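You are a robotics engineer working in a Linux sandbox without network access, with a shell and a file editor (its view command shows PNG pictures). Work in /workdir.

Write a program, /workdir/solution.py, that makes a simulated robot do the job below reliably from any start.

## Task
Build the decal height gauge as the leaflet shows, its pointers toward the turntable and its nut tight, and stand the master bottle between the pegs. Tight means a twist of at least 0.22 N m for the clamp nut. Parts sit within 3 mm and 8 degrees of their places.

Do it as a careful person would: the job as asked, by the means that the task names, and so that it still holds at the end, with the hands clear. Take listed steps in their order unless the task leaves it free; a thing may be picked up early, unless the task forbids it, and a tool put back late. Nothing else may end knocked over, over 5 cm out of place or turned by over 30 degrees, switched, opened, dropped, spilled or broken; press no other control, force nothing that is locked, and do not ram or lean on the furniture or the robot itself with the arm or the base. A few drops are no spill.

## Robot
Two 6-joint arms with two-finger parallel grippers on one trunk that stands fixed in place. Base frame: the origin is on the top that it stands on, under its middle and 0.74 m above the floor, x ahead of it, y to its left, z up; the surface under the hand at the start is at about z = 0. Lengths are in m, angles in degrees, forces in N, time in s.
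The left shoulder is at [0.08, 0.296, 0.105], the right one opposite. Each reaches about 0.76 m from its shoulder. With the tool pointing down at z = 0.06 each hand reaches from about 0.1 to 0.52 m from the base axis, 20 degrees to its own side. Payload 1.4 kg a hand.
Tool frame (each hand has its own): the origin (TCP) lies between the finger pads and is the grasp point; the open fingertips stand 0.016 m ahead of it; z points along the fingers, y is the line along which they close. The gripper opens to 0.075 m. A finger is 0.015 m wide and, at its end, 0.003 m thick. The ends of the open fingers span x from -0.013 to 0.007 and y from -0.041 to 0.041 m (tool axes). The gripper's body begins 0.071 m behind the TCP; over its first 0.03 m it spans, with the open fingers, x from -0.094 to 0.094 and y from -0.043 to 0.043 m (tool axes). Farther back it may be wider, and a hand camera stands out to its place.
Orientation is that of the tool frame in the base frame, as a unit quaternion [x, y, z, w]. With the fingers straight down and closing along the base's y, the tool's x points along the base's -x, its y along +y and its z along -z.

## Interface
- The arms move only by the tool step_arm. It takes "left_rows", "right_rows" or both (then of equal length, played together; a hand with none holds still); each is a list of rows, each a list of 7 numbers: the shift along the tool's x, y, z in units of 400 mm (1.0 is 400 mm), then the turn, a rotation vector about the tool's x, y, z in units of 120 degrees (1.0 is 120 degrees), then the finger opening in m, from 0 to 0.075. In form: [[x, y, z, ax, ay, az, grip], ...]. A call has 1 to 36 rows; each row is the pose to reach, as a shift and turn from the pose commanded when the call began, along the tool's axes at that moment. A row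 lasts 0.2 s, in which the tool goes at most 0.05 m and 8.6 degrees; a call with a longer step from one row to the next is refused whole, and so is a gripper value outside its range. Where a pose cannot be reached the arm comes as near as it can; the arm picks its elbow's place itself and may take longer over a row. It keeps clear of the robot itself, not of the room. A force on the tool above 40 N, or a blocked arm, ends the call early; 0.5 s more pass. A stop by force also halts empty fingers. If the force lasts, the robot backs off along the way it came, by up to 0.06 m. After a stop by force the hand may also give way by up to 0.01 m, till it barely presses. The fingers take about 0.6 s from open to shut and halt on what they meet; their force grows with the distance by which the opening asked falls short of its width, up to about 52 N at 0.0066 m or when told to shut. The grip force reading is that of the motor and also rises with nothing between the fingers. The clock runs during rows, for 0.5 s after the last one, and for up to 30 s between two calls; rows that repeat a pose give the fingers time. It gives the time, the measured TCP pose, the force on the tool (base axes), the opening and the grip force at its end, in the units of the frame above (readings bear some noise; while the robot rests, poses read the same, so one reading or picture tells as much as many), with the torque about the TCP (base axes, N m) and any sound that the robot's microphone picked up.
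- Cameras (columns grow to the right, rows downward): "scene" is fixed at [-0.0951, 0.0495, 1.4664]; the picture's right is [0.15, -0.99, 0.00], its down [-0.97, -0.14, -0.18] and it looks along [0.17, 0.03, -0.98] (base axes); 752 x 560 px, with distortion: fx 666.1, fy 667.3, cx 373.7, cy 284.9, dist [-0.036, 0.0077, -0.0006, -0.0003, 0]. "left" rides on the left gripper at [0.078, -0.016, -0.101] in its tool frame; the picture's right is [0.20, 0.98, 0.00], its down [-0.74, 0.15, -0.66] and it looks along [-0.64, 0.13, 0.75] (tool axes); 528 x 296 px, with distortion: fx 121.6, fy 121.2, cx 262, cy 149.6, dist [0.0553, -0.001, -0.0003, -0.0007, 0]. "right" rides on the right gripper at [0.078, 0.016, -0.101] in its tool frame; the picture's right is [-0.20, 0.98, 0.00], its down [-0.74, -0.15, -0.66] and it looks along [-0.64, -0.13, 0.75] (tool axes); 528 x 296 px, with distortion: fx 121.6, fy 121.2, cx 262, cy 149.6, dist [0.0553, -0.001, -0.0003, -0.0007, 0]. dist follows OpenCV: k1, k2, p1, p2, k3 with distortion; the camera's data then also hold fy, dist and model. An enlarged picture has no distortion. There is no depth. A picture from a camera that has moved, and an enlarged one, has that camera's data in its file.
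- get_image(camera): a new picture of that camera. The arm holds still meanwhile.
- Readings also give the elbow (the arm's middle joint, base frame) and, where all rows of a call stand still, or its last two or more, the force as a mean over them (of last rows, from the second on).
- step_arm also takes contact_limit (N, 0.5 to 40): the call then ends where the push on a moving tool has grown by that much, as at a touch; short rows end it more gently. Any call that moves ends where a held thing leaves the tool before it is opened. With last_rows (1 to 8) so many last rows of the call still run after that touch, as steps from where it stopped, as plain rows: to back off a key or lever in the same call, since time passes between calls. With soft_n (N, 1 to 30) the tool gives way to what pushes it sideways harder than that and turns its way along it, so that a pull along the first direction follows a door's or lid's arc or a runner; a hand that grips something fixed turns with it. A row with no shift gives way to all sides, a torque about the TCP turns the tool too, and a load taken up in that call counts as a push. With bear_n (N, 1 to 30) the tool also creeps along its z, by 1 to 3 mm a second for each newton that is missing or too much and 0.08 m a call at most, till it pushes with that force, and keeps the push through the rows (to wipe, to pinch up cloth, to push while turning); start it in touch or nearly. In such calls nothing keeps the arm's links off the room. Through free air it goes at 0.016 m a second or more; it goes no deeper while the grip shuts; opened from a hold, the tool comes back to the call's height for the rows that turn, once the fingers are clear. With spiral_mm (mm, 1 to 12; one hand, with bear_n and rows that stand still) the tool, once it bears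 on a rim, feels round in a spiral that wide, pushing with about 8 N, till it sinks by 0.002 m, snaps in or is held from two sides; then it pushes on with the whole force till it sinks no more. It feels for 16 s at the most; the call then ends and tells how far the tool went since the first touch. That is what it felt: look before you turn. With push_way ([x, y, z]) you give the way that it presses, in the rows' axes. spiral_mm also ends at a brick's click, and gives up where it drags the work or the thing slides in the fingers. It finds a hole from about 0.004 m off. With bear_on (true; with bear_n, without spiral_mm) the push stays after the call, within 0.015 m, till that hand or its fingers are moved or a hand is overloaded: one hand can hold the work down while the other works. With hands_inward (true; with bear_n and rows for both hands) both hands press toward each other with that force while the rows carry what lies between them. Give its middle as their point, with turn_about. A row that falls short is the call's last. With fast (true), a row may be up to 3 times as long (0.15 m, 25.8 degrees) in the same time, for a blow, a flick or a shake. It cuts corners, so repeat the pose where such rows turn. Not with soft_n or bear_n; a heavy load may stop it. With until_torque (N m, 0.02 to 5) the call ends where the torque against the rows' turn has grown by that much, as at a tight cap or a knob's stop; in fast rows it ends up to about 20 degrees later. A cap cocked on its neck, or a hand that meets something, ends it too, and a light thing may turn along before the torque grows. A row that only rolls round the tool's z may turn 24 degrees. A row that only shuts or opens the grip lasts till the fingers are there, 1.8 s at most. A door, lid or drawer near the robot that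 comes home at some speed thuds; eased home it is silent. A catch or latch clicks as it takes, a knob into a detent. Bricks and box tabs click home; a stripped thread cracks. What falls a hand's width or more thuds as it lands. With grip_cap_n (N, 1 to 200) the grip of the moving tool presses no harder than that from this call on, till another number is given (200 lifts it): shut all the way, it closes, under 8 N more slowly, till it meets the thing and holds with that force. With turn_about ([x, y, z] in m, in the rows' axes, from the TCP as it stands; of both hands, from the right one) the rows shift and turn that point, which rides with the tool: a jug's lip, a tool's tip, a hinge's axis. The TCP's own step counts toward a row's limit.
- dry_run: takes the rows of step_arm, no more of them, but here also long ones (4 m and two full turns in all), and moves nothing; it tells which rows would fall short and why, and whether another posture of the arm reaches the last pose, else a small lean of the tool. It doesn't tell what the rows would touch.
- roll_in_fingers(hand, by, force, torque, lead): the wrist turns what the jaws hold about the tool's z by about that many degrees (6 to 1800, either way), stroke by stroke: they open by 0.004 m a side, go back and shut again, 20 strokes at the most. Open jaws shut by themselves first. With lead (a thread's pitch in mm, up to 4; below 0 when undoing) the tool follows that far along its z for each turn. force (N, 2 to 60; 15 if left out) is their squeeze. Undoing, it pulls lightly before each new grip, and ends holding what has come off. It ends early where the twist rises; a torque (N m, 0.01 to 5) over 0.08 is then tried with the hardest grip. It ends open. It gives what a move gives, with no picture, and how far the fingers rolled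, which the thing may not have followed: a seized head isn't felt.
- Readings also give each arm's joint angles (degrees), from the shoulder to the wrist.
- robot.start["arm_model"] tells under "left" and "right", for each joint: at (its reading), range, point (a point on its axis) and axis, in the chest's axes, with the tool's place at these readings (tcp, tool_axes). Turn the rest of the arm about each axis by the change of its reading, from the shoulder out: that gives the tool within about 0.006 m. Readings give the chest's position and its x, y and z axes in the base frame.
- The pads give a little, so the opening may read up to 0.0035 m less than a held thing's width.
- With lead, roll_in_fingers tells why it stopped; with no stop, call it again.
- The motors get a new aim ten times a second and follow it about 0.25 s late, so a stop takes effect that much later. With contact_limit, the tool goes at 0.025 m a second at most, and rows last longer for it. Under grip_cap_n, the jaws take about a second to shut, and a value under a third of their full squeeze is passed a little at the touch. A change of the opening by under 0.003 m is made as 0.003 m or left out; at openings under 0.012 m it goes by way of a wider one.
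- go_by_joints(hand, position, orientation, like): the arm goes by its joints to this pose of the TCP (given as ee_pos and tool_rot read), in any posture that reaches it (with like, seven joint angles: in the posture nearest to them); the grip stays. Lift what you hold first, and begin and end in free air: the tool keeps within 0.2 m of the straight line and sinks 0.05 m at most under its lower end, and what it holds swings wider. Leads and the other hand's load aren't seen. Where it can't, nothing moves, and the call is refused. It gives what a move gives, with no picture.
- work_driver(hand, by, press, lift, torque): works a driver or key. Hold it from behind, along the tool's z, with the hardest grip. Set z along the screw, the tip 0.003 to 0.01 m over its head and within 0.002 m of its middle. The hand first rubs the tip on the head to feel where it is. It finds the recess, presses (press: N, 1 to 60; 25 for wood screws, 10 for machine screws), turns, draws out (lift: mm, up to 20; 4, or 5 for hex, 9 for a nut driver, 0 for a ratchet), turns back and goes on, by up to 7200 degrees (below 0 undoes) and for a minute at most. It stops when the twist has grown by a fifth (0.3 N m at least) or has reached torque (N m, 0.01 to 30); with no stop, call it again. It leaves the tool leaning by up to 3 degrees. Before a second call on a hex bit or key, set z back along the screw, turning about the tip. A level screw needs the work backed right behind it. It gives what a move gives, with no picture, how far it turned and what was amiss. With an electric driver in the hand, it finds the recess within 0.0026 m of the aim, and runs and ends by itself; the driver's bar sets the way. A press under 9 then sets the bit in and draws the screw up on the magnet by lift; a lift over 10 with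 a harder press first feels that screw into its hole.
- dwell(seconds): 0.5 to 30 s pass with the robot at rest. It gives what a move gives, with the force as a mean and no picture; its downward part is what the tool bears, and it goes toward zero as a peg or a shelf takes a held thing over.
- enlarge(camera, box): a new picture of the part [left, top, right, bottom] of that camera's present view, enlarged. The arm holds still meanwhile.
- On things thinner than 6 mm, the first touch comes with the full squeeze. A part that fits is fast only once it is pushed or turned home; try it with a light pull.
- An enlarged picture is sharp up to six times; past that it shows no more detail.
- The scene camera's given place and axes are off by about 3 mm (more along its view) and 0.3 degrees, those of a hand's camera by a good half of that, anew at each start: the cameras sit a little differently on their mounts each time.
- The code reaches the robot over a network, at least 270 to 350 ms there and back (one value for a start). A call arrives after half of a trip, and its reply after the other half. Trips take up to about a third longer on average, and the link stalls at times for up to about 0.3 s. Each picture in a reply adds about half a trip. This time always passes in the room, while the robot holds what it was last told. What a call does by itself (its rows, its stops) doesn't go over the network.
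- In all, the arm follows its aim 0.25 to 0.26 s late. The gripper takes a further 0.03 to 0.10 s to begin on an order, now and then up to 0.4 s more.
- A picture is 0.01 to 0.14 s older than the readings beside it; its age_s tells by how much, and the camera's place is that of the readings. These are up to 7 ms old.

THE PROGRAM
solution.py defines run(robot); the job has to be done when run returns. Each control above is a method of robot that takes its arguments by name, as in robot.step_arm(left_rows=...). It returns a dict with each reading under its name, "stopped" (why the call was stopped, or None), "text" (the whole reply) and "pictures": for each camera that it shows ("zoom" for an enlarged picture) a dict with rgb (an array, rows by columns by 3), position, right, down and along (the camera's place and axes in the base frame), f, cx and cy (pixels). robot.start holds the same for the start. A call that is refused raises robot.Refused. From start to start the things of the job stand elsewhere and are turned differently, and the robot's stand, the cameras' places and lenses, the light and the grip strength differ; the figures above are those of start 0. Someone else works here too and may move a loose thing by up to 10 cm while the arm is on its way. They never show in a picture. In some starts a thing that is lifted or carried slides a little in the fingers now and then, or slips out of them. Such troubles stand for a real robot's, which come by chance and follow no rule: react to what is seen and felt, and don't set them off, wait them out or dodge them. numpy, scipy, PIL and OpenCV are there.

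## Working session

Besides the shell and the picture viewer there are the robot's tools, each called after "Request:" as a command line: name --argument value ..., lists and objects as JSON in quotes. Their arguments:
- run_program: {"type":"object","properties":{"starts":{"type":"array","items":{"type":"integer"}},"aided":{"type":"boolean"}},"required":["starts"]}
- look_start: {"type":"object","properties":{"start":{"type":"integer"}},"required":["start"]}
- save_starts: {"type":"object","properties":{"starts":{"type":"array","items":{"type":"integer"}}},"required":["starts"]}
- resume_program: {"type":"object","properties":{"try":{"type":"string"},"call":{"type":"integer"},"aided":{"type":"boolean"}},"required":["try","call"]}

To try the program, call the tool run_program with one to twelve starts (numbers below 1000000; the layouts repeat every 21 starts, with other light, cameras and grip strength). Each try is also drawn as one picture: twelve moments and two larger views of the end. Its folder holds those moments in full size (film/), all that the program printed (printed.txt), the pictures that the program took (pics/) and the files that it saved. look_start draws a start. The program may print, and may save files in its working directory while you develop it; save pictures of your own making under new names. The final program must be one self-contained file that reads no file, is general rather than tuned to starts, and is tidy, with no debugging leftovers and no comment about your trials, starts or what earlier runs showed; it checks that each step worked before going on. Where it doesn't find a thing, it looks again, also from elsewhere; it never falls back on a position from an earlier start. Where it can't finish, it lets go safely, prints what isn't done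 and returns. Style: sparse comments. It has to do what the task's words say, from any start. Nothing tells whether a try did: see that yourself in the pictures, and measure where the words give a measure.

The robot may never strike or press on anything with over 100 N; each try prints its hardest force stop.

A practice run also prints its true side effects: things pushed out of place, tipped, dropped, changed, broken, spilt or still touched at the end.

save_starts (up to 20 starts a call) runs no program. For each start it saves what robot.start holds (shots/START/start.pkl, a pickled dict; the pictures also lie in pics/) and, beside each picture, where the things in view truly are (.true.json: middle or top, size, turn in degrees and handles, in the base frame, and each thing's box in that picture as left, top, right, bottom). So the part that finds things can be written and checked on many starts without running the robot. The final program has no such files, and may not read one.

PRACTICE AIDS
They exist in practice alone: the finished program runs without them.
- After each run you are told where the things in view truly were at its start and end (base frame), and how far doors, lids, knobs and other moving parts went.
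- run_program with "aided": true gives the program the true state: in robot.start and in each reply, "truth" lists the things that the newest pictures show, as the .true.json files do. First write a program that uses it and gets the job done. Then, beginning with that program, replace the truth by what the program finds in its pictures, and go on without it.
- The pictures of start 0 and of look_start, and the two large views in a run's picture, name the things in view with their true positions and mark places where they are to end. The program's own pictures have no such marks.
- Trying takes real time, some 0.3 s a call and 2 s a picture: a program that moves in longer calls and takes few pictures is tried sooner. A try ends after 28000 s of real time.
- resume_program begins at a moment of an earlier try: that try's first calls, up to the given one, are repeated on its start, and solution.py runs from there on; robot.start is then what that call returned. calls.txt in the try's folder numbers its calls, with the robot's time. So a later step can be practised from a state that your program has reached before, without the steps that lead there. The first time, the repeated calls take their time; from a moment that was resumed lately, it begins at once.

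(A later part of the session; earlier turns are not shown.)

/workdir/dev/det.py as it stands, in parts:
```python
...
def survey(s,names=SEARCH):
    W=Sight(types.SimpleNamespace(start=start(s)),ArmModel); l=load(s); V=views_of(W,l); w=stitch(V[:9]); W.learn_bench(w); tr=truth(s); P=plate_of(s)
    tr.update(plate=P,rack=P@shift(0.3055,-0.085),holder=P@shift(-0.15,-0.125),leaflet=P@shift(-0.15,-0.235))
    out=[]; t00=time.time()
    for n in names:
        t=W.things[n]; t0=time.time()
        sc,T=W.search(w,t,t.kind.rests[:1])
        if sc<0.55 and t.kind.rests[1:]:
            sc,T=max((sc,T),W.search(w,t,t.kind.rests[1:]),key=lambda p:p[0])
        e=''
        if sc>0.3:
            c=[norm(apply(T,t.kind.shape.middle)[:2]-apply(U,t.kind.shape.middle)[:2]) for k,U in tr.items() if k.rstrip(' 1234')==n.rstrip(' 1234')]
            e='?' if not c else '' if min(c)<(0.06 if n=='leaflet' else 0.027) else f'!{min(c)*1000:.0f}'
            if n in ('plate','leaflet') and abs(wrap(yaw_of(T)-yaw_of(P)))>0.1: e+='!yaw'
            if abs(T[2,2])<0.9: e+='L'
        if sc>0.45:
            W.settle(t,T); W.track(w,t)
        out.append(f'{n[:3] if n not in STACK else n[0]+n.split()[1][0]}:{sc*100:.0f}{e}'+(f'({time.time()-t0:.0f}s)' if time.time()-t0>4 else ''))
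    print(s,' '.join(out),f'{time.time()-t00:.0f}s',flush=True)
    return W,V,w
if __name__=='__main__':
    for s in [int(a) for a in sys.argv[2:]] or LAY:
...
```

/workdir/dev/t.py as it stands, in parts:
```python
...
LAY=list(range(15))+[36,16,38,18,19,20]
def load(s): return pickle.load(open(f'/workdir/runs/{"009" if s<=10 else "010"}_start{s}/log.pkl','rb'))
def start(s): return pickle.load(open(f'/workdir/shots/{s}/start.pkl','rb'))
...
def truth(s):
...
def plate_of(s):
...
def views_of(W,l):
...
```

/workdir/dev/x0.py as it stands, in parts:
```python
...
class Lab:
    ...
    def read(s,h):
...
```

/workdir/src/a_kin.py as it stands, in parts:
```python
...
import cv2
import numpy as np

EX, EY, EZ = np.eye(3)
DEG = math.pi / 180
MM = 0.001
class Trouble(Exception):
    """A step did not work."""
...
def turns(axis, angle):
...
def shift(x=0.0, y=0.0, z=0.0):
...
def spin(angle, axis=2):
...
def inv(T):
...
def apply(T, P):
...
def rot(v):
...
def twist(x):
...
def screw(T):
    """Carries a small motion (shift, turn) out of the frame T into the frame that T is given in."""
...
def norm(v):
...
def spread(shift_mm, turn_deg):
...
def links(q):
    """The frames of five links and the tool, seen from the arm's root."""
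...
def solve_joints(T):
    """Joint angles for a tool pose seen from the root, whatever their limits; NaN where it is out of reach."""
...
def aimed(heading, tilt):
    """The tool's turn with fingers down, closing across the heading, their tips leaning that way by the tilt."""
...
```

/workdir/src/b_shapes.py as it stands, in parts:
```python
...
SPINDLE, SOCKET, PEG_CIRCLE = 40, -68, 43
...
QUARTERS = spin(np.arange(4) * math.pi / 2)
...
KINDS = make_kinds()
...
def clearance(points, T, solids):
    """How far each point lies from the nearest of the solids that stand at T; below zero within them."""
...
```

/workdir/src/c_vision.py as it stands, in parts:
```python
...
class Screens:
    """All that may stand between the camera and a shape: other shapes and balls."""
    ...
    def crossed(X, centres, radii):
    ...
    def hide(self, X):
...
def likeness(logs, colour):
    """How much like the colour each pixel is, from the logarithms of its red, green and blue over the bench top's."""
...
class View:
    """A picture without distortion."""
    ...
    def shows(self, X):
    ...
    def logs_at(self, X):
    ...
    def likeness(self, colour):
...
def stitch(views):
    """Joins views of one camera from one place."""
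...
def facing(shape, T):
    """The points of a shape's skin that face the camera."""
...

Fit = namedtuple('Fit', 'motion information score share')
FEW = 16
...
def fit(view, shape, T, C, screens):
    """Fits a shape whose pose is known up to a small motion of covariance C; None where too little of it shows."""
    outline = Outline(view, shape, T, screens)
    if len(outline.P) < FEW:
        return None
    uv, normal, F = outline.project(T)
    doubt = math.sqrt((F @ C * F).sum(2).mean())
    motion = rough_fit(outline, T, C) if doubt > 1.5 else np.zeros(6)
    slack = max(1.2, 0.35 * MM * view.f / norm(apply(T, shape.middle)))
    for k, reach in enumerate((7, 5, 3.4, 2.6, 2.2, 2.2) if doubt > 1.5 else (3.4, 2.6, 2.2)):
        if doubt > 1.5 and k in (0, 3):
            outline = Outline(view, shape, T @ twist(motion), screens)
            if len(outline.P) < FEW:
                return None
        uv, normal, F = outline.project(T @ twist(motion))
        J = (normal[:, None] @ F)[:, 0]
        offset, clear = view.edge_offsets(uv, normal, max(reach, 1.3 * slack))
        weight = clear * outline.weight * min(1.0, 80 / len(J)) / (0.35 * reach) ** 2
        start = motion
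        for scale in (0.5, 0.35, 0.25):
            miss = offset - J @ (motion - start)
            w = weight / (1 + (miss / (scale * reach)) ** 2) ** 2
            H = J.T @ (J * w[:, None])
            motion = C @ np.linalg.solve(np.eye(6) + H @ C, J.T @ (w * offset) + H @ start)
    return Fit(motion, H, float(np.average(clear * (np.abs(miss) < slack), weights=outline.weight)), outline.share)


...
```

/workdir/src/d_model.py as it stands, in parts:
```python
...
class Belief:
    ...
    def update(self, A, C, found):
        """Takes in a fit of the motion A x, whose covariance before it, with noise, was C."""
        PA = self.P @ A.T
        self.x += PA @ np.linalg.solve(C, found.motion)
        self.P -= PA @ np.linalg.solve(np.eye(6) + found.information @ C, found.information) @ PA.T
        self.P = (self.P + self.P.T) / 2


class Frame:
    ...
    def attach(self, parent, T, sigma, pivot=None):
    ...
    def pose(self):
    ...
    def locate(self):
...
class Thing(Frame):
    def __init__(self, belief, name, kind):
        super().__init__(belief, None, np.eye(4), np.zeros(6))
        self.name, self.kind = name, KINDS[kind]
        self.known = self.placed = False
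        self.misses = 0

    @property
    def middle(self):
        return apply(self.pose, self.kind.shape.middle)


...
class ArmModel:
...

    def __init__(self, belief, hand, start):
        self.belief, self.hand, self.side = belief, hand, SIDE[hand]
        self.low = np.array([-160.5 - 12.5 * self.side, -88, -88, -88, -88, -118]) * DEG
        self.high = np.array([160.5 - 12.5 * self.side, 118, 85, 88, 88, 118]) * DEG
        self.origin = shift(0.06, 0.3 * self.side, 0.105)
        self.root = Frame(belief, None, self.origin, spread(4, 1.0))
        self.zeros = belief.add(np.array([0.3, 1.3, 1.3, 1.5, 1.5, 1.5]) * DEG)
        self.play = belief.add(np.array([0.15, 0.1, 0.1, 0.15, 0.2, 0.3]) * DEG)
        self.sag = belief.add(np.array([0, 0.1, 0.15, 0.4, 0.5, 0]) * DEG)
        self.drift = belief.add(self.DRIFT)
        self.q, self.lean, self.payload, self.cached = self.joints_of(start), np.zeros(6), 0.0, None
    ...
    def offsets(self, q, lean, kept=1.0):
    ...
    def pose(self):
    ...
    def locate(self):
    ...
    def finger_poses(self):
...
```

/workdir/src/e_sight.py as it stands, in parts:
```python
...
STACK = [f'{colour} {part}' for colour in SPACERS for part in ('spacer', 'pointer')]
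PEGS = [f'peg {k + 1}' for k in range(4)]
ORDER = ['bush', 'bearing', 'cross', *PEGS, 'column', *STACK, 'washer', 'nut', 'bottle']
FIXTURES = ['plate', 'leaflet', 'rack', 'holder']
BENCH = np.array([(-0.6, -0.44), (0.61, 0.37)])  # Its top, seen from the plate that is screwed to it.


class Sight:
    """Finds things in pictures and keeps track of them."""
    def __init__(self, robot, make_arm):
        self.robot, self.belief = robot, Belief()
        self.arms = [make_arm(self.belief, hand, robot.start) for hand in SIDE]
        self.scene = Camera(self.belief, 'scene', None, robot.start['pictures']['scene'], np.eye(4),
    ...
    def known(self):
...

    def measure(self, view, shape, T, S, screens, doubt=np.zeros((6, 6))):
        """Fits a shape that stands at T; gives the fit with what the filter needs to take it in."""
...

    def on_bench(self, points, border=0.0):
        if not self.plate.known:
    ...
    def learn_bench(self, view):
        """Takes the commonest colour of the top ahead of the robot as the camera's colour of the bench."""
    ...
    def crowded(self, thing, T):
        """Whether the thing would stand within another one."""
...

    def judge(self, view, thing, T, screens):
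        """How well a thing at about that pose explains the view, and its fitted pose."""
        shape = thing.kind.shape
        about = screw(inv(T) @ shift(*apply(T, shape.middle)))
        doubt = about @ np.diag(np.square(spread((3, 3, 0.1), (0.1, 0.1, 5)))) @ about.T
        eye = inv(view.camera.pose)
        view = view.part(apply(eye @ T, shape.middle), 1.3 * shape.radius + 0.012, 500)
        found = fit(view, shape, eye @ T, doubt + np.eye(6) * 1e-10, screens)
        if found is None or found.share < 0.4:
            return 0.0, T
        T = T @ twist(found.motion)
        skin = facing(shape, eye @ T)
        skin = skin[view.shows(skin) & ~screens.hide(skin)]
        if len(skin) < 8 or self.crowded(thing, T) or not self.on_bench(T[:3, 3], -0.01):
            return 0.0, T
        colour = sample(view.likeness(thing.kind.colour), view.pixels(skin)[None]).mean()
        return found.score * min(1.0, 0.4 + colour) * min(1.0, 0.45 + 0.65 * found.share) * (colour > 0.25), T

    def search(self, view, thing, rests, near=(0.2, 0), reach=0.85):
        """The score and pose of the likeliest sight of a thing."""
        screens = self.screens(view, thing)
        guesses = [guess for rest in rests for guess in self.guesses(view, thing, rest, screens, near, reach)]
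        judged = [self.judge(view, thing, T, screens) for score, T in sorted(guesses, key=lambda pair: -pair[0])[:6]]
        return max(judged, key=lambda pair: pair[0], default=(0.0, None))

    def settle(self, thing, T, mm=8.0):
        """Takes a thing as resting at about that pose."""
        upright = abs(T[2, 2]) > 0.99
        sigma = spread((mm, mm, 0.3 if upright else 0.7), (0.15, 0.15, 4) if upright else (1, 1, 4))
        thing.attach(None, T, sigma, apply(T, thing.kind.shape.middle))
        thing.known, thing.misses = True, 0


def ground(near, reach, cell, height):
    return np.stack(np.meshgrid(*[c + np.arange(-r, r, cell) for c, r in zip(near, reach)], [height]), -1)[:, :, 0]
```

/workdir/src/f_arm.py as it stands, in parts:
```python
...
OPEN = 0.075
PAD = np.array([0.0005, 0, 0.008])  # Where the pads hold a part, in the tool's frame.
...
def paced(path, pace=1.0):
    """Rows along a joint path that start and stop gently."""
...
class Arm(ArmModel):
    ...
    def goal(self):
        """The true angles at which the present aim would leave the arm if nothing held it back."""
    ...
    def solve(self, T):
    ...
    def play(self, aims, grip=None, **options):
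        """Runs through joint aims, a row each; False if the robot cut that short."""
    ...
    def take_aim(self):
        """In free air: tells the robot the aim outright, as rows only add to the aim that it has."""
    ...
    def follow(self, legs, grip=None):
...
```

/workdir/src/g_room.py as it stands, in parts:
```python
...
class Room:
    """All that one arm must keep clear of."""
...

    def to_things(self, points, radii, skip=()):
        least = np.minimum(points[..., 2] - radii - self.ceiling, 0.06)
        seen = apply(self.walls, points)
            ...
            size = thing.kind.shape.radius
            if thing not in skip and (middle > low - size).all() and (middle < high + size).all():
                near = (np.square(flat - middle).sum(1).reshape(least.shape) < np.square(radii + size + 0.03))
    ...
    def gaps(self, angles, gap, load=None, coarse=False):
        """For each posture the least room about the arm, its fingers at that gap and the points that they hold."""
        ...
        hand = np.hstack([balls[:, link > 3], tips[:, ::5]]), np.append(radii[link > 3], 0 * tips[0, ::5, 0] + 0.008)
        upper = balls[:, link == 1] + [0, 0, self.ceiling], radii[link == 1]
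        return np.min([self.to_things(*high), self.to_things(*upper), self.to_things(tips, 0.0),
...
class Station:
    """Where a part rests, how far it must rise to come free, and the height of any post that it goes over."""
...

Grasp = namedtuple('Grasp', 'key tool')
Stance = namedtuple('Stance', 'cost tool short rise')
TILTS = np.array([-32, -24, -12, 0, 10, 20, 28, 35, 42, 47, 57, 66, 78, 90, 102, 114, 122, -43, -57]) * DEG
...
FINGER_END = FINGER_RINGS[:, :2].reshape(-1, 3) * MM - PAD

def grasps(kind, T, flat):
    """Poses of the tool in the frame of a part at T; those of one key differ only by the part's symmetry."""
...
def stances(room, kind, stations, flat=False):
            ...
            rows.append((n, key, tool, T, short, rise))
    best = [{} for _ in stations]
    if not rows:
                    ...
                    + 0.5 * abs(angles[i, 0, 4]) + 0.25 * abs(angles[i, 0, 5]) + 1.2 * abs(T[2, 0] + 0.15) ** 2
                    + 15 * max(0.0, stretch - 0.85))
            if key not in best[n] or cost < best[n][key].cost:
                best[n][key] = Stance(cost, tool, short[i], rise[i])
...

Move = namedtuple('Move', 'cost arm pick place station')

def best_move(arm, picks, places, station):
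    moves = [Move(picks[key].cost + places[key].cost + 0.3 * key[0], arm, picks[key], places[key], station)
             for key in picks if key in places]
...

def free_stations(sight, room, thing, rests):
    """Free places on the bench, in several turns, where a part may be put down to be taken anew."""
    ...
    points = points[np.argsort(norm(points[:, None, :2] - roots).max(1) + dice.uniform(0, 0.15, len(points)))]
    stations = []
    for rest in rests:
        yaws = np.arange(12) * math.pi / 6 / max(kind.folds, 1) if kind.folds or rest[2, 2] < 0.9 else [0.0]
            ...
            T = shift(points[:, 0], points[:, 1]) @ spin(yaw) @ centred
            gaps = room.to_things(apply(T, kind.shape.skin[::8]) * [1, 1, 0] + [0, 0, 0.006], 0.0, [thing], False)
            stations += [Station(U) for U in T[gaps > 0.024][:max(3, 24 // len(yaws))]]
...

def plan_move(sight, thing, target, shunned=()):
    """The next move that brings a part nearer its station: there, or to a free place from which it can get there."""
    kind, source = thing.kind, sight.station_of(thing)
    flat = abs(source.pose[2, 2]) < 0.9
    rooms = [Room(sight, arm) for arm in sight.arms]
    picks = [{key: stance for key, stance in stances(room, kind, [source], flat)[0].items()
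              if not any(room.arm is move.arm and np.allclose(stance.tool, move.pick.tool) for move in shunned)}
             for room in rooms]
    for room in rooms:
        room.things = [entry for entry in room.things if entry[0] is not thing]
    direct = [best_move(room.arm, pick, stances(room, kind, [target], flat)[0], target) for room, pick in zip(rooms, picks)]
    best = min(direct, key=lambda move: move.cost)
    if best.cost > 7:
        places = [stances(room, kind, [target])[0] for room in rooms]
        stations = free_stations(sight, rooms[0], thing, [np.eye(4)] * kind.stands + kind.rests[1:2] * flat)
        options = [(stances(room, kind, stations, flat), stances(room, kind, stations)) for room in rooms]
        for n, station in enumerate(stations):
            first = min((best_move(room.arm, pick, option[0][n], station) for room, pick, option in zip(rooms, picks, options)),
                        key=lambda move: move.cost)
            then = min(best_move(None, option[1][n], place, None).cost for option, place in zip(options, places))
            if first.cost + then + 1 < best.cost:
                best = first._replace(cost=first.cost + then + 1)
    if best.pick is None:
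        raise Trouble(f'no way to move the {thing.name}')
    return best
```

```bash
cd /workdir; python - <<'E'
s=open('src/a_kin.py').read()
s=s.replace("import numpy as np\n","import numpy as np\nfrom scipy.spatial.transform import Rotation\n")
open('src/a_kin.py','w').write(s)

s=open('src/c_vision.py').read()
s=s.replace("'motion information score share'","'motion information pull score share'")
s=s.replace('''            H = J.T @ (J * w[:, None])
            motion = C @ np.linalg.solve(np.eye(6) + H @ C, J.T @ (w * offset) + H @ start)
    return Fit(motion, H, float(np.average(clear * (np.abs(miss) < slack), weights=outline.weight)), outline.share)
''','''            H, pull = J.T @ (J * w[:, None]), J.T @ (w * (offset + J @ start))
            motion = C @ np.linalg.solve(np.eye(6) + H @ C, pull)
    return Fit(motion, H, pull, float(np.average(clear * (np.abs(miss) < slack), weights=outline.weight)), outline.share)


def evidence(found, C):
    """The logarithm of how likely a fit is where the motion has covariance C."""
    M = np.eye(6) + found.information @ C
    return (found.pull @ C @ np.linalg.solve(M, found.pull) - np.linalg.slogdet(M)[1]) / 2
''')
open('src/c_vision.py','w').write(s)

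s=open('src/d_model.py').read()
s=s.replace('''        PA = self.P @ A.T
        self.x += PA @ np.linalg.solve(C, found.motion)
        self.P -= PA @ np.linalg.solve(np.eye(6) + found.information @ C, found.information) @ PA.T
''','''        PA = self.P @ A.T
        gain = PA @ np.linalg.inv(np.eye(6) + found.information @ C)
        self.x += gain @ found.pull
        self.P -= gain @ found.information @ PA.T
''')
s=s.replace('''        self.known = self.placed = False
        self.misses = 0
''','''        self.known = self.placed = False
        self.misses, self.play, self.vague = 0, np.zeros(6), 4 * MM * (name == 'leaflet')
        self.refuted = []

    def loosen(self, sigma):
        self.belief.P[self.part, self.part] += np.diag(np.square(sigma))
''')
s=s.replace("def __init__(self, belief, hand, start):\n        self.belief, self.hand","def __init__(self, belief, hand, start):\n        self.belief, self.hand")
s=s.replace('''        self.low = np.array([-160.5 - 12.5 * self.side, -88, -88, -88, -88, -118]) * DEG
        self.high = np.array([160.5 - 12.5 * self.side, 118, 85, 88, 88, 118]) * DEG''','''        self.low = np.array([-159 - 12.5 * self.side, -86, -86, -86, -80, -116]) * DEG
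        self.high = np.array([159 - 12.5 * self.side, 116, 83, 86.3, 80, 116]) * DEG''')
open('src/d_model.py','w').write(s)

s=open('src/e_sight.py').read()
s=s.replace("make_arm(self.belief, hand, robot.start)","make_arm(self.belief, hand, robot)")
old=s[s.index("    def measure("):s.index("    def on_bench(")]
new='''    def photo(self, camera, box):
        picture = self.robot.enlarge(camera=camera.name, box=[float(edge) for edge in box])['pictures']['zoom']
        return View(camera, picture['rgb'], picture['f'], (picture['cx'], picture['cy']))

    def panorama(self, camera):
        tile = camera.size / 2.6
        corners = [(camera.size - tile) * [i, j] / 2 for j in range(3) for i in range(3)]
        return stitch([self.photo(camera, [*corner, *corner + tile]) for corner in corners])

    def expect(self, view, shape, T, S):
        """How the corrections move a shape in the view, and the covariance of what a fit of it will find."""
        eye, S_eye = view.camera.locate()
        A, T = screw(inv(T)) @ (S - S_eye), inv(eye) @ T
        ray = apply(T, shape.middle)
        grain = 1 / (2 * shape.radius * view.f / norm(ray))
        noise = np.diag(np.square(spread(0.08 + 0.15 * norm(ray) / view.f / MM, 0.1 + 0.5 * grain / DEG)))
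        noise[:3, :3] += np.outer(*[ray @ T[:3, :3] * (0.5 * grain + 0.001)] * 2)
        about = screw(pose(p=shape.middle))
        return A, A @ self.belief.P @ A.T + about @ noise @ about.T

    @staticmethod
    def measure(view, shape, T, C, screens):
        T = inv(view.camera.pose) @ T
        sway = 3 * math.sqrt(np.trace(C[:3, :3])) + 3 * shape.radius * math.sqrt(np.trace(C[3:, 3:]))
        return fit(view.part(apply(T, shape.middle), 1.3 * shape.radius + sway), shape, T, C, screens)

    def track(self, view, thing, nudged=False):
        """Corrects the belief by what the view shows of a thing. True if seen, False if it should be and is not."""
        shape, (T, S) = thing.kind.shape, thing.locate()
        X = apply(inv(view.camera.pose) @ T, shape.skin)
        if not view.shows(X).any() or shape.radius * view.f / norm(X.mean(0)) < 9:
            return None
        screens, (A, C) = self.screens(view, thing), self.expect(view, shape, T, S)
        found = self.measure(view, shape, T, C, screens)
        if nudged and found:
            wide = C + (A[:, thing.part] * np.square(thing.play)) @ A[:, thing.part].T
            other = self.measure(view, shape, T, wide, screens)
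            if other and other.score > max(found.score - 0.01, SEEN) and evidence(other, wide) > evidence(other, C) + 2:
                thing.loosen(thing.play)
                found, C = other, wide
        view.cache[thing.name] = found
        if found is None or found.share < 0.25:
            return None
        if found.score < SEEN:
            return False if found.share > 0.7 and found.score < 0.3 else None
        if thing.name == 'leaflet':
            C = C + np.diag(np.square(spread(3, 1)))
        self.belief.update(A, C, found)
        thing.misses = 0
        return True

    def track_fingers(self, view, arm):
        for shape, T in arm.finger_poses():
            A, C = self.expect(view, shape, T, arm.fingers.locate()[1])
            C += np.diag(np.square(spread((0.3, 0.5, 0.3), 0.4)))
            found = self.measure(view, shape, T, C, self.screens(view, shape))
            view.cache[shape] = found
            if found and found.score > 0.3:
                self.belief.update(A, C, found)

    def track_all(self, view, focus=()):
        """Tracks all that the view shows; tells for each thing in focus whether it was seen."""
        for thing in sorted(self.known(), key=lambda thing: (thing is not self.plate, -thing.kind.shape.radius)):
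            if thing not in focus and not thing.misses and self.track(view, thing) is False and not thing.placed:
                thing.misses = int(thing.name in ORDER and thing.parent is None)
        return [self.track(view, thing, True) for thing in focus]

'''
s=s.replace(old,new).replace("BENCH = np.array(","SEEN = 0.42\nBENCH = np.array(")
old=s[s.index("    def judge("):s.index("def ground(")]
new='''    def judge(self, view, thing, T, screens):
        """How well a thing at about that pose explains the view, that pose, and its fit."""
        shape, (eye, S) = thing.kind.shape, view.camera.locate()
        middle, skew = apply(T, shape.middle), math.sqrt(np.trace(S[3:] @ self.belief.P @ S[3:].T) / 3)
        C = np.diag(np.square(spread((3, 3, 0.1), (skew / DEG, skew / DEG, 5))))
        C[:3, :3] += np.outer(*[skew * (middle - eye[:3, 3])] * 2)
        about = screw(inv(T) @ shift(*middle))
        part = view.part(apply(inv(eye), middle), 1.3 * shape.radius + 0.012, 500)
        found = fit(part, shape, inv(eye) @ T, about @ C @ about.T, screens)
        if found is None or found.share < 0.4 or any(norm(middle - place) < 0.015 for place in thing.refuted):
            return Sighting(0.0, T, found)
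        fitted = T @ twist(found.motion)
        skin = facing(shape, inv(eye) @ fitted)
        skin = skin[view.shows(skin) & ~screens.hide(skin)]
        if len(skin) < 8 or self.crowded(thing, fitted) or not self.on_bench(middle, -0.01):
            return Sighting(0.0, T, found)
        colour = likeness(view.logs_at(skin[None]) - view.camera.bench, thing.kind.colour).mean()
        return Sighting(found.score * min(1.0, 0.4 + colour) * min(1.0, 0.45 + 0.65 * found.share) * (colour > 0.25), T, found)

    def search(self, view, thing, rests, near=(0.2, 0), reach=0.85):
        screens = self.screens(view, thing)
        guesses = [guess for rest in rests for guess in self.guesses(view, thing, rest, screens, near, reach)]
        judged = [self.judge(view, thing, T, screens) for score, T in sorted(guesses, key=lambda pair: -pair[0])[:6]]
        return max(judged, key=lambda sighting: sighting.score, default=Sighting(0.0, None, None))

    def settle(self, thing, T, mm):
        """Takes a thing as resting loose at that pose, to within so many millimetres."""
        tilt = 0.15 if abs(T[2, 2]) > 0.99 else 1.0
        thing.attach(None, T, spread((mm, mm, 0.3 + tilt / 2), (tilt, tilt, mm / 2)), apply(T, thing.kind.shape.middle))
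        thing.known, thing.placed, thing.misses, thing.play = True, False, 0, spread((4, 4, 1), (0, 0, 6))

    def find(self, view, thing, lying, near=(0.2, 0), reach=0.85):
        """Searches a view for a thing and takes it in."""
        best = self.search(view, thing, thing.kind.rests[:1], near, reach)
        if lying and best.score < 0.6 and thing.kind.rests[1:]:
            other = self.search(view, thing, thing.kind.rests[1:], near, reach)
            best = other if other.score > max(best.score + 0.08, lying) else best
        if best.score < 0.48:
            return False
        self.settle(thing, best.pose, 30)
        self.belief.update(*self.expect(view, thing.kind.shape, *thing.locate()), best.fit)
        return True


'''
s=s.replace(old,new).replace("class Sight:","Sighting = namedtuple('Sighting', 'score pose fit')\n\n\nclass Sight:")
open('src/e_sight.py','w').write(s)

s=open('src/g_room.py').read()
s=s.replace("def to_things(self, points, radii, skip=()):\n        least = np.minimum(points[..., 2] - radii - self.ceiling, 0.06)","def to_things(self, points, radii, lowered=0.0):\n        least = np.minimum(points[..., 2] - radii - self.ceiling + lowered, 0.06)")
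s=s.replace("if thing not in skip and (middle","if (middle").replace("upper = balls[:, link == 1] + [0, 0, self.ceiling], radii[link == 1]","upper = balls[:, link == 1], radii[link == 1], self.ceiling")
old=s[s.index("def grasps("):s.index("    best = [{} for _ in stations]")]
new='''def grasps(kind, T):
    """Poses of the tool in the frame of a part that rests as at T, but for the part's symmetry."""
    found, up = {}, T[2, :3]
    for k, (x, z, heading) in enumerate(kind.grips):
        for tilt in TILTS:
            R = aimed(heading, tilt)
            height = max(z, kind.floor + 2 * MM - (FINGER_END @ R[2, :3]).min())
            tool = shift(x, 0, height) @ R @ shift(*-PAD)
            if up[2] < 0.9:
                tools = [tool for tool in copies(kind, T) @ tool if abs((T @ tool)[2, 1]) < 0.1]
                if not tools:
                    continue
                tool = min(tools, key=lambda tool: (T @ tool)[2, 2])
                sunk = T[2, 3] + (kind.shape.a @ up).min() + 2 * MM - apply(T @ tool, FINGER_END + PAD)[:, 2].min()
                tool = shift(*up * max(sunk, 0)) @ tool
            if height < kind.height + 3 * MM:
                found[k, tilt] = tool
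    return found


def copies(kind, T, tool=np.eye(4)):
    """The turns about its axis that leave a part alike; of a lying round one, those that keep the jaws level."""
    if kind.folds or abs(T[2, 2]) > 0.9:
        return spin(np.arange(kind.folds or 24) * 2 * math.pi / (kind.folds or 24))
    return spin(math.atan2(T[2, 1], T[2, 0]) - math.atan2(tool[1, 1], tool[0, 1]) + np.array([1, -1]) * math.pi / 2)


def stances(room, kind, stations, tools):
    """For each station, and each grasp that works there, the best way to hold the tool."""
    arm, rows = room.arm, []
    for n, station in enumerate(stations):
        top = apply(station.pose, kind.shape.a)[:, 2].max()
        for key, base in tools.items():
            for tool in copies(kind, station.pose, base) @ base:
                T, short = station.pose @ tool, 0.0
                if abs(T[2, 1]) > 0.1 or T[2, 2] > 0.1:
                    continue
                if station.post and T[2, 2] < -0.55:
                    headroom = (0.059 - 0.004 * abs(T[2, 0])) / -T[2, 2]
                    short = max(0.0, station.post - T[2, :3] @ PAD - T[2, 3] - headroom)
                tips = T[2, 3] + ((FINGER_END + PAD) @ T[2, :3]).min()
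                rows.append((n, key, tool, T, short, max(station.depth + 0.02, top + 0.012 - tips)))
'''
s=s.replace(old,new)
s=s.replace("Grasp = namedtuple('Grasp', 'key tool')\n","")
s=s.replace("picks[key].cost + places[key].cost + 0.3 * key[0],","picks[key].cost + places[key].cost,")
s=s.replace("+ 15 * max(0.0, stretch - 0.85))","+ 15 * max(0.0, stretch - 0.85)\n                    + 400 * norm(np.cross(apply(T, PAD) - apply(stations[n].pose, kind.shape.middle), EZ)) ** 2)")
s=s.replace("0.006], 0.0, [thing], False)","0.006], 0.0, 1.0)")
old=s[s.index("def plan_move("):]
new='''def plan_move(sight, thing, target, shunned=()):
    """The next move that brings a part nearer its station: there, or to a free place from which it can get there."""
    kind, source = thing.kind, Station(thing.pose, 0.012 * (thing.pose[2, 3] > MM))
    tools, rooms = grasps(kind, source.pose), [Room(sight, arm) for arm in sight.arms]
    picks = [stances(room, kind, [source], tools)[0] for room in rooms]
    for room, pick in zip(rooms, picks):
        room.things = [entry for entry in room.things if entry[0] is not thing]
        for move in shunned:
            if move.arm is room.arm and move.key in pick:
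                pick[move.key] = pick[move.key]._replace(cost=pick[move.key].cost + 1.5)

    def moves(picks, stations, tools):
        places = [stances(room, kind, stations, {key: tools[key] for key in pick}) for room, pick in zip(rooms, picks)]
        return [cheapest(best_move(room.arm, pick, place[n], station) for room, pick, place in zip(rooms, picks, places))
                for n, station in enumerate(stations)]

    best = moves(picks, [target], tools)[0]
    for rest in [np.eye(4), *kind.rests[1:2] * (source.pose[2, 2] < 0.9)]:
        if best.cost > 8:
            stations, next_tools = free_stations(sight, rooms[0], thing, rest), grasps(kind, rest)
            ends = [stances(room, kind, [target], next_tools)[0] for room in rooms]
            for first, second in zip(moves(picks, stations, tools), moves(ends, stations, next_tools)):
                best = cheapest([best, first._replace(cost=first.cost + second.cost + 2)])
    if best.cost == math.inf:
        raise Trouble(f'no way to move the {thing.name}')
    return best
'''
s=s.replace(old,new)
old=s[s.index("Move = namedtuple"):s.index("def free_stations(")]
new='''Move = namedtuple('Move', 'cost arm key pick place station')


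def cheapest(moves):
    return min(moves, key=lambda move: move.cost, default=Move(math.inf, *[None] * 5))


def best_move(arm, picks, places, station):
    return cheapest(Move(picks[key].cost + places[key].cost, arm, key, picks[key], places[key], station) for key in places)


'''
s=s.replace(old,new)
old=s[s.index("    stations = []\n    for rest in rests:"):s.index("def plan_move(")]
new='''    stations, centred = [], shift(*-apply(rest, kind.shape.middle) * [1, 1, 0]) @ rest
    folds = kind.folds if rest[2, 2] > 0.9 else 1
    yaws = np.arange(0, 360 / folds, 30) * DEG if folds else [0.0]
    for yaw in yaws:
        T = shift(points[:, 0], points[:, 1]) @ spin(yaw) @ centred
        outline = apply(T, kind.shape.skin[::8]) * [1, 1, 0] + [0, 0, 0.006]
        free = (room.to_things(outline, 0.0, 1.0) > 0.02) & sight.on_bench(outline, 0.03).all(1)
        stations += [Station(U) for U in T[free][:max(5, 24 // len(yaws))]]
    return stations


'''
s=s.replace(old,new).replace("def free_stations(sight, room, thing, rests):","def free_stations(sight, room, thing, rest):")
s=s.replace("tools = [tool for tool in copies(kind, T) @ tool if","tools = [tool for tool in copies(kind, T, tool) @ tool if").replace("def copies(kind, T, tool=np.eye(4)):","def copies(kind, T, tool):")
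open('src/g_room.py','w').write(s)
E
cat > src/h_job.py <<'E'
from g_room import *
# ---
Seat = namedtuple('Seat', 'parent local depth post')
STUD_TOP = 0.206


def make_seats():
    """Where each part belongs: on what, where on that, how far down it slides to get there, and over what post."""
    spindle = shift(SPINDLE * MM)
    seats = {'bush': Seat('plate', spindle @ shift(z=0.01), 0.022, None),
             'bearing': Seat('plate', spindle @ shift(z=0.01), 0.022, None),
             'cross': Seat('plate', spindle @ shift(z=0.021) @ spin(45 * DEG), 0.011, None),
             'column': Seat('plate', shift(SOCKET * MM, 0, 0.012), 0.019, None),
             'bottle': Seat('cross', shift(z=0.014), 0.016, None)}
    for name, turn in zip(PEGS, QUARTERS):
        seats[name] = Seat('cross', turn @ shift(PEG_CIRCLE * MM, 0, 0.003), 0.011, None)
    z = 0.024
    for name in STACK + ['washer', 'nut']:
        seats[name] = Seat('column', shift(z=z), STUD_TOP - z, STUD_TOP)
        z += KINDS[name].height
    return seats


SEATS = make_seats()
LARGEST_FIRST = ['plate', 'leaflet', 'bottle', 'rack', 'holder', *STACK[1::2], *STACK[::2], 'bush', 'cross', 'nut',
                 'bearing', 'washer', *PEGS, 'column']


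class Explorer(Sight):
    """Moves the arms about to see things."""

    def __init__(self, robot):
        super().__init__(robot, Arm)
        for arm in self.arms:
            arm.pair = self.arms
        self.dice = np.random.default_rng(0)

    def missing(self):
        return [self.things[name] for name in LARGEST_FIRST if not self.things[name].known]

    def room(self, arm):
        """An arm's room; whatever has not been found may stand anywhere."""
        return Room(self, arm, max((thing.kind.height for thing in self.missing() if thing.name != 'holder'), default=0))

    def travel(self, arm, angles, grip=None):
        gap = arm.gap if grip is None else max(arm.gap, grip)
        corners = self.room(arm).path(arm.angles, angles, gap)
        if corners is None:
            raise Trouble(f'no free way for the {arm.hand} arm')
        if not arm.follow([np.linspace(a, b, 25) for a, b in zip(corners, corners[1:])], grip):
            raise Trouble(f'the {arm.hand} arm was stopped on its way')
        if not arm.sure:
            arm.take_aim()

    def raise_hand(self, arm, height):
        """Takes a hand straight up, leaning it only as far as its wrist needs to."""
        T, side, lean, path = links(arm.aim)[5], turns(2, arm.aim[0])[:, 1], 0.0, [arm.aim]
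        for z in np.linspace(T[2, 3], max(T[2, 3], height - arm.origin[2, 3]), 11)[1:]:
            while lean < 1.5:
                q = solve_joints(pose(rot(-lean * side) @ T[:3, :3], (*T[:2, 3], z)))
                if q[3] < max(84 * DEG, arm.aim[3] + 1e-3):
                    path.append(q)
                    break
                lean += 0.5 * DEG
        arm.play(paced(np.array(path), 0.7))
        arm.take_aim()

    def bench_cells(self):
        cells = apply(self.plate.pose, ground(BENCH.mean(0), (BENCH[1] - BENCH[0]) / 2 - 0.015, 0.03, 0.015).reshape(-1, 3))
        reach = np.array([norm(cells - arm.origin[:3, 3]) for arm in self.arms]).min(0)
        cells = cells[(reach < 0.75) & (reach > 0.11) & (norm(cells) > 0.06)]
        for thing in self.known():
            if thing.name in ('leaflet', 'bottle'):
                cells = cells[clearance(cells, thing.pose, thing.kind.solids) > 0.005]
        return cells

    def in_sight(self, view, points):
        X = apply(inv(view.camera.pose), points)
        seen = view.shows(X) & (norm(X) < 1.7 * MM * view.f * (1 if view.camera is self.scene else 0.9))
        screens = self.screens(view)
        screens.radii = screens.radii + 0.012
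        seen[seen] = ~screens.hide(X[seen])
        return seen

    def viewpoint(self, arm, points, hand_worth):
        """A free posture that leaves most of the points open to the scene camera, or shows them to the hand's."""
        room, eye = self.room(arm), self.scene.pose[:3, 3]
        tries = self.dice.uniform(*np.array([(-110, -28, -45, 15, -35, -100), (110, 30, 30, 82, 35, 100)]) * DEG, (500, 6))
        if not hand_worth:
            tries[:, 4:] = 0
        tries = tries[room.gaps(tries, OPEN, None, True) > 0.028][:120]
        frames = arm.root.pose @ links(tries)
        X, big = points - eye, arm.radii > 0.018
        fixed = Screens([(thing.kind.shape, shift(*-eye) @ thing.pose) for thing in self.known() if thing.kind.height > 0.1],
                        room.balls[:, :3] - eye, room.balls[:, 3])
        clear, worth = ~fixed.hide(X), []
        for F, balls, angles in zip(frames, arm.balls(frames), tries):
            gain = 1.0 * (clear & ~Screens.crossed(X, balls[big] - eye, arm.radii[big] + 0.02).any(1))
            Y = apply(inv(F[5] @ arm.camera.local), points)
            shown = (np.abs(Y[:, :2]) < Y[:, 2:] * [1.4, 0.85]).all(1) & (norm(Y) < 0.5)
            crowding = max(0.0, 0.3 - F[5, 1, 3] * arm.side) + max(0.0, 0.25 - norm(F[5, :3, 3] - self.plate.middle))
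            worth.append(np.maximum(gain, hand_worth * shown).mean() - 0.02 * abs(angles[0]) - crowding * (not hand_worth))
        return tries[np.argsort(worth)[::-1][:4]]

    def go_to_any(self, arm, postures):
        for angles in postures:
            try:
                return self.travel(arm, angles)
            except Trouble:
                continue

    def inspect(self, camera, lying):
        view = self.panorama(camera)
        self.track_all(view)
        if camera.bench is None:
            self.learn_bench(view)
        for thing in self.missing() if camera.bench is not None else ():
            if self.plate.known or thing is self.plate:
                strict = not self.things['leaflet'].known and thing.kind.colour in ('white', 'steel')
                if not strict:
                    self.find(view, thing, lying)
        return view

    def get_ready(self):
        """Finds the plate, and with it the bench, while the hands come up to where nothing stands."""
        for stage in range(3):
            for arm in self.arms:
                if stage == 1:
                    self.raise_hand(arm, 0.31)
                if stage == 2:
                    arm.play(paced(np.linspace(arm.aim, [arm.aim[0], -22 * DEG, -10 * DEG, 80 * DEG, 0, 0], 20)))
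            self.inspect(self.scene, 0)
            for arm in self.arms:
                if not self.plate.known:
                    self.inspect(arm.camera, 0)
            if stage and self.plate.known:
                return
        raise Trouble('the base plate is nowhere to be seen')

    def survey(self, wanted):
        """Looks from ever new places until the wanted things are found."""
        cells = self.bench_cells()
        unseen = np.ones(len(cells), bool)
        for turn in range(7):
            if all(thing.known for thing in wanted):
                break
            if unseen.mean() < 0.02:
                unseen[:] = True
            for arm in self.arms:
                self.go_to_any(arm, self.viewpoint(arm, cells[unseen], 0.5 if turn < 2 else 2.0))
            for camera in (self.scene, *(arm.camera for arm in self.arms)):
                if self.missing():
                    view = self.inspect(camera, 0.62 if turn < 1 else 0.52)
                    unseen &= ~self.in_sight(view, cells) | (turn > 1 and camera is self.scene)

    def park(self, arm):
        points = [thing.middle + [0, 0, 0.03] for thing in self.known() if thing.name in ORDER and not thing.placed]
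        points += list(apply(self.plate.pose, [(x, 0, z) for x in (-0.07, 0.04) for z in (0.04, 0.1, 0.16, 0.22)]))
        self.go_to_any(arm, self.viewpoint(arm, np.array(points), 0))
E
cat > dev/plan.py <<'E'
from t import *
import det
def world(s):
    W=Explorer(types.SimpleNamespace(start=start(s))); l=load(s); V=views_of(W,l); w=stitch(V[:9]); W.learn_bench(w); P=plate_of(s)
    W.find(w,W.plate,0)
    if W.plate.known: P=W.plate.pose
    tr=truth(s); tr.update(plate=P,rack=P@shift(0.3055,-0.085),holder=P@shift(-0.15,-0.125))
    for n,T in tr.items(): W.settle(W.things[n],T,1)
    for t in W.missing(): W.find(w,t,0)
    if not W.things['leaflet'].known: W.settle(W.things['leaflet'],P@shift(-0.15,-0.235),1)
    for a in W.arms: a.aim=a.q.copy()
    return W
def put(a,q): a.q=q-a.offsets(q,0); a.aim=a.q.copy(); a.lean*=0
if __name__=='__main__':
  for s in [int(a) for a in sys.argv[1:]] or LAY:
    W=world(s); out=[]; t0=time.time(); absent=W.missing(); W.missing=lambda:[]
    W.travel=lambda a,q,grip=None: put(a,q)
    for a in W.arms: W.park(a)
    home=[a.angles for a in W.arms]
    for n in ORDER:
        t=W.things[n]; seat=SEATS[n]; par=W.things[seat.parent].pose; goal=Station(par@seat.local,seat.depth,seat.post and par[2,3]+seat.post); txt=n[:3] if n not in STACK else n[0]+n.split()[1][0]
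        for k in range(3 if t.known else 0):
            try: m=plan_move(W,t,goal)
            except Trouble as e: txt+=':FAIL'; break
            a=m.arm; q1=a.solve(shift(z=m.pick.rise)@t.pose@m.pick.tool); q2=a.solve(shift(z=m.place.rise)@m.station.pose@m.place.tool); q0=a.angles
            p1=Room(W,a).path(q0,q1,t.kind.width+0.01); put(a,q1); t.attach(a.fingers,inv(m.pick.tool),np.zeros(6)); a.load=t
            p2=Room(W,a).path(q1,q2,t.kind.width); a.load=None; W.settle(t,m.station.pose,1); put(a,q0)
            txt+=f':{a.hand[0]}{m.key[1]/DEG:.0f}'+(f'c{m.cost:.0f}' if m.cost>6 else '')+('' if p1 else 'P1')+('' if p2 else 'P2')
            if m.station is goal: break
        W.settle(t,goal.pose,1); out.append(txt)
    print(s,' '.join(out),f'{time.time()-t0:.0f}s',flush=True)
E
cd dev; sed -i 's/^import det$//' plan.py; export OMP_NUM_THREADS=1 OPENBLAS_NUM_THREADS=1; python plan.py 0 1
```

```text
Traceback (most recent call last):
  File "/workdir/dev/plan.py", line 23, in <module>
    try: m=plan_move(W,t,goal)
           ~~~~~~~~~^^^^^^^^^^
  File "/workdir/src/g_room.py", line 236, in plan_move
    for rest in [np.eye(4), *kind.rests[1:2] * (source.pose[2, 2] < 0.9)]:
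                             ~~~~~~~~~~~~~~~~^~~~~~~~~~~~~~~~~~~~~~~~~~~
TypeError: can't multiply sequence by non-int of type 'numpy.bool'
```

```bash
cd /workdir; ls; ls src dev runs; wc -l src/*; cat build.py
```

```text
build.py
dev
pics
runs
shots
solution.py
src
start0
dev:
an7.py
bundle.py
colours.pkl
colours.py
data.py
dbg.py
det.py
e1.py
e2.py
e3.py
e4.py
e5.py
e6.py
e7.py
hs.py
kin.py
lf.py
meas.py
mesh.py
mont.py
plan.py
shapes.py
t.py
true.pkl
vis.py
x0.py

runs:
002_start0
004_start0
005_start11
005_start9
006_start0
006_start21
007_start0
008_start11
009_start0
009_start1
009_start10
009_start2
009_start3
009_start4
009_start5
009_start6
009_start7
009_start8
009_start9
010_start11
010_start12
010_start13
010_start14
010_start16
010_start18
010_start19
010_start20
010_start36
010_start38
011_start0
011_start1
011_start2
011_start3
011_start4
011_start5
011_start6
012_start0
012_start105
012_start21
012_start42
012_start63
012_start84

src:
a_kin.py
b_shapes.py
c_vision.py
d_model.py
e_sight.py
f_arm.py
g_room.py
h_job.py
  141 src/a_kin.py
  169 src/b_shapes.py
  299 src/c_vision.py
  203 src/d_model.py
  222 src/e_sight.py
  125 src/f_arm.py
  244 src/g_room.py
  159 src/h_job.py
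 1562 total
import glob,sys
parts=[]
for f in sorted(glob.glob('/workdir/src/[a-z]_*.py'))+sys.argv[1:]:
    s=open(f).read()
    if '# ---\n' in s: s=s.split('# ---\n',1)[1]
    parts.append(s.strip('\n'))
open('/workdir/solution.py','w').write('\n\n\n'.join(parts)+'\n')
```

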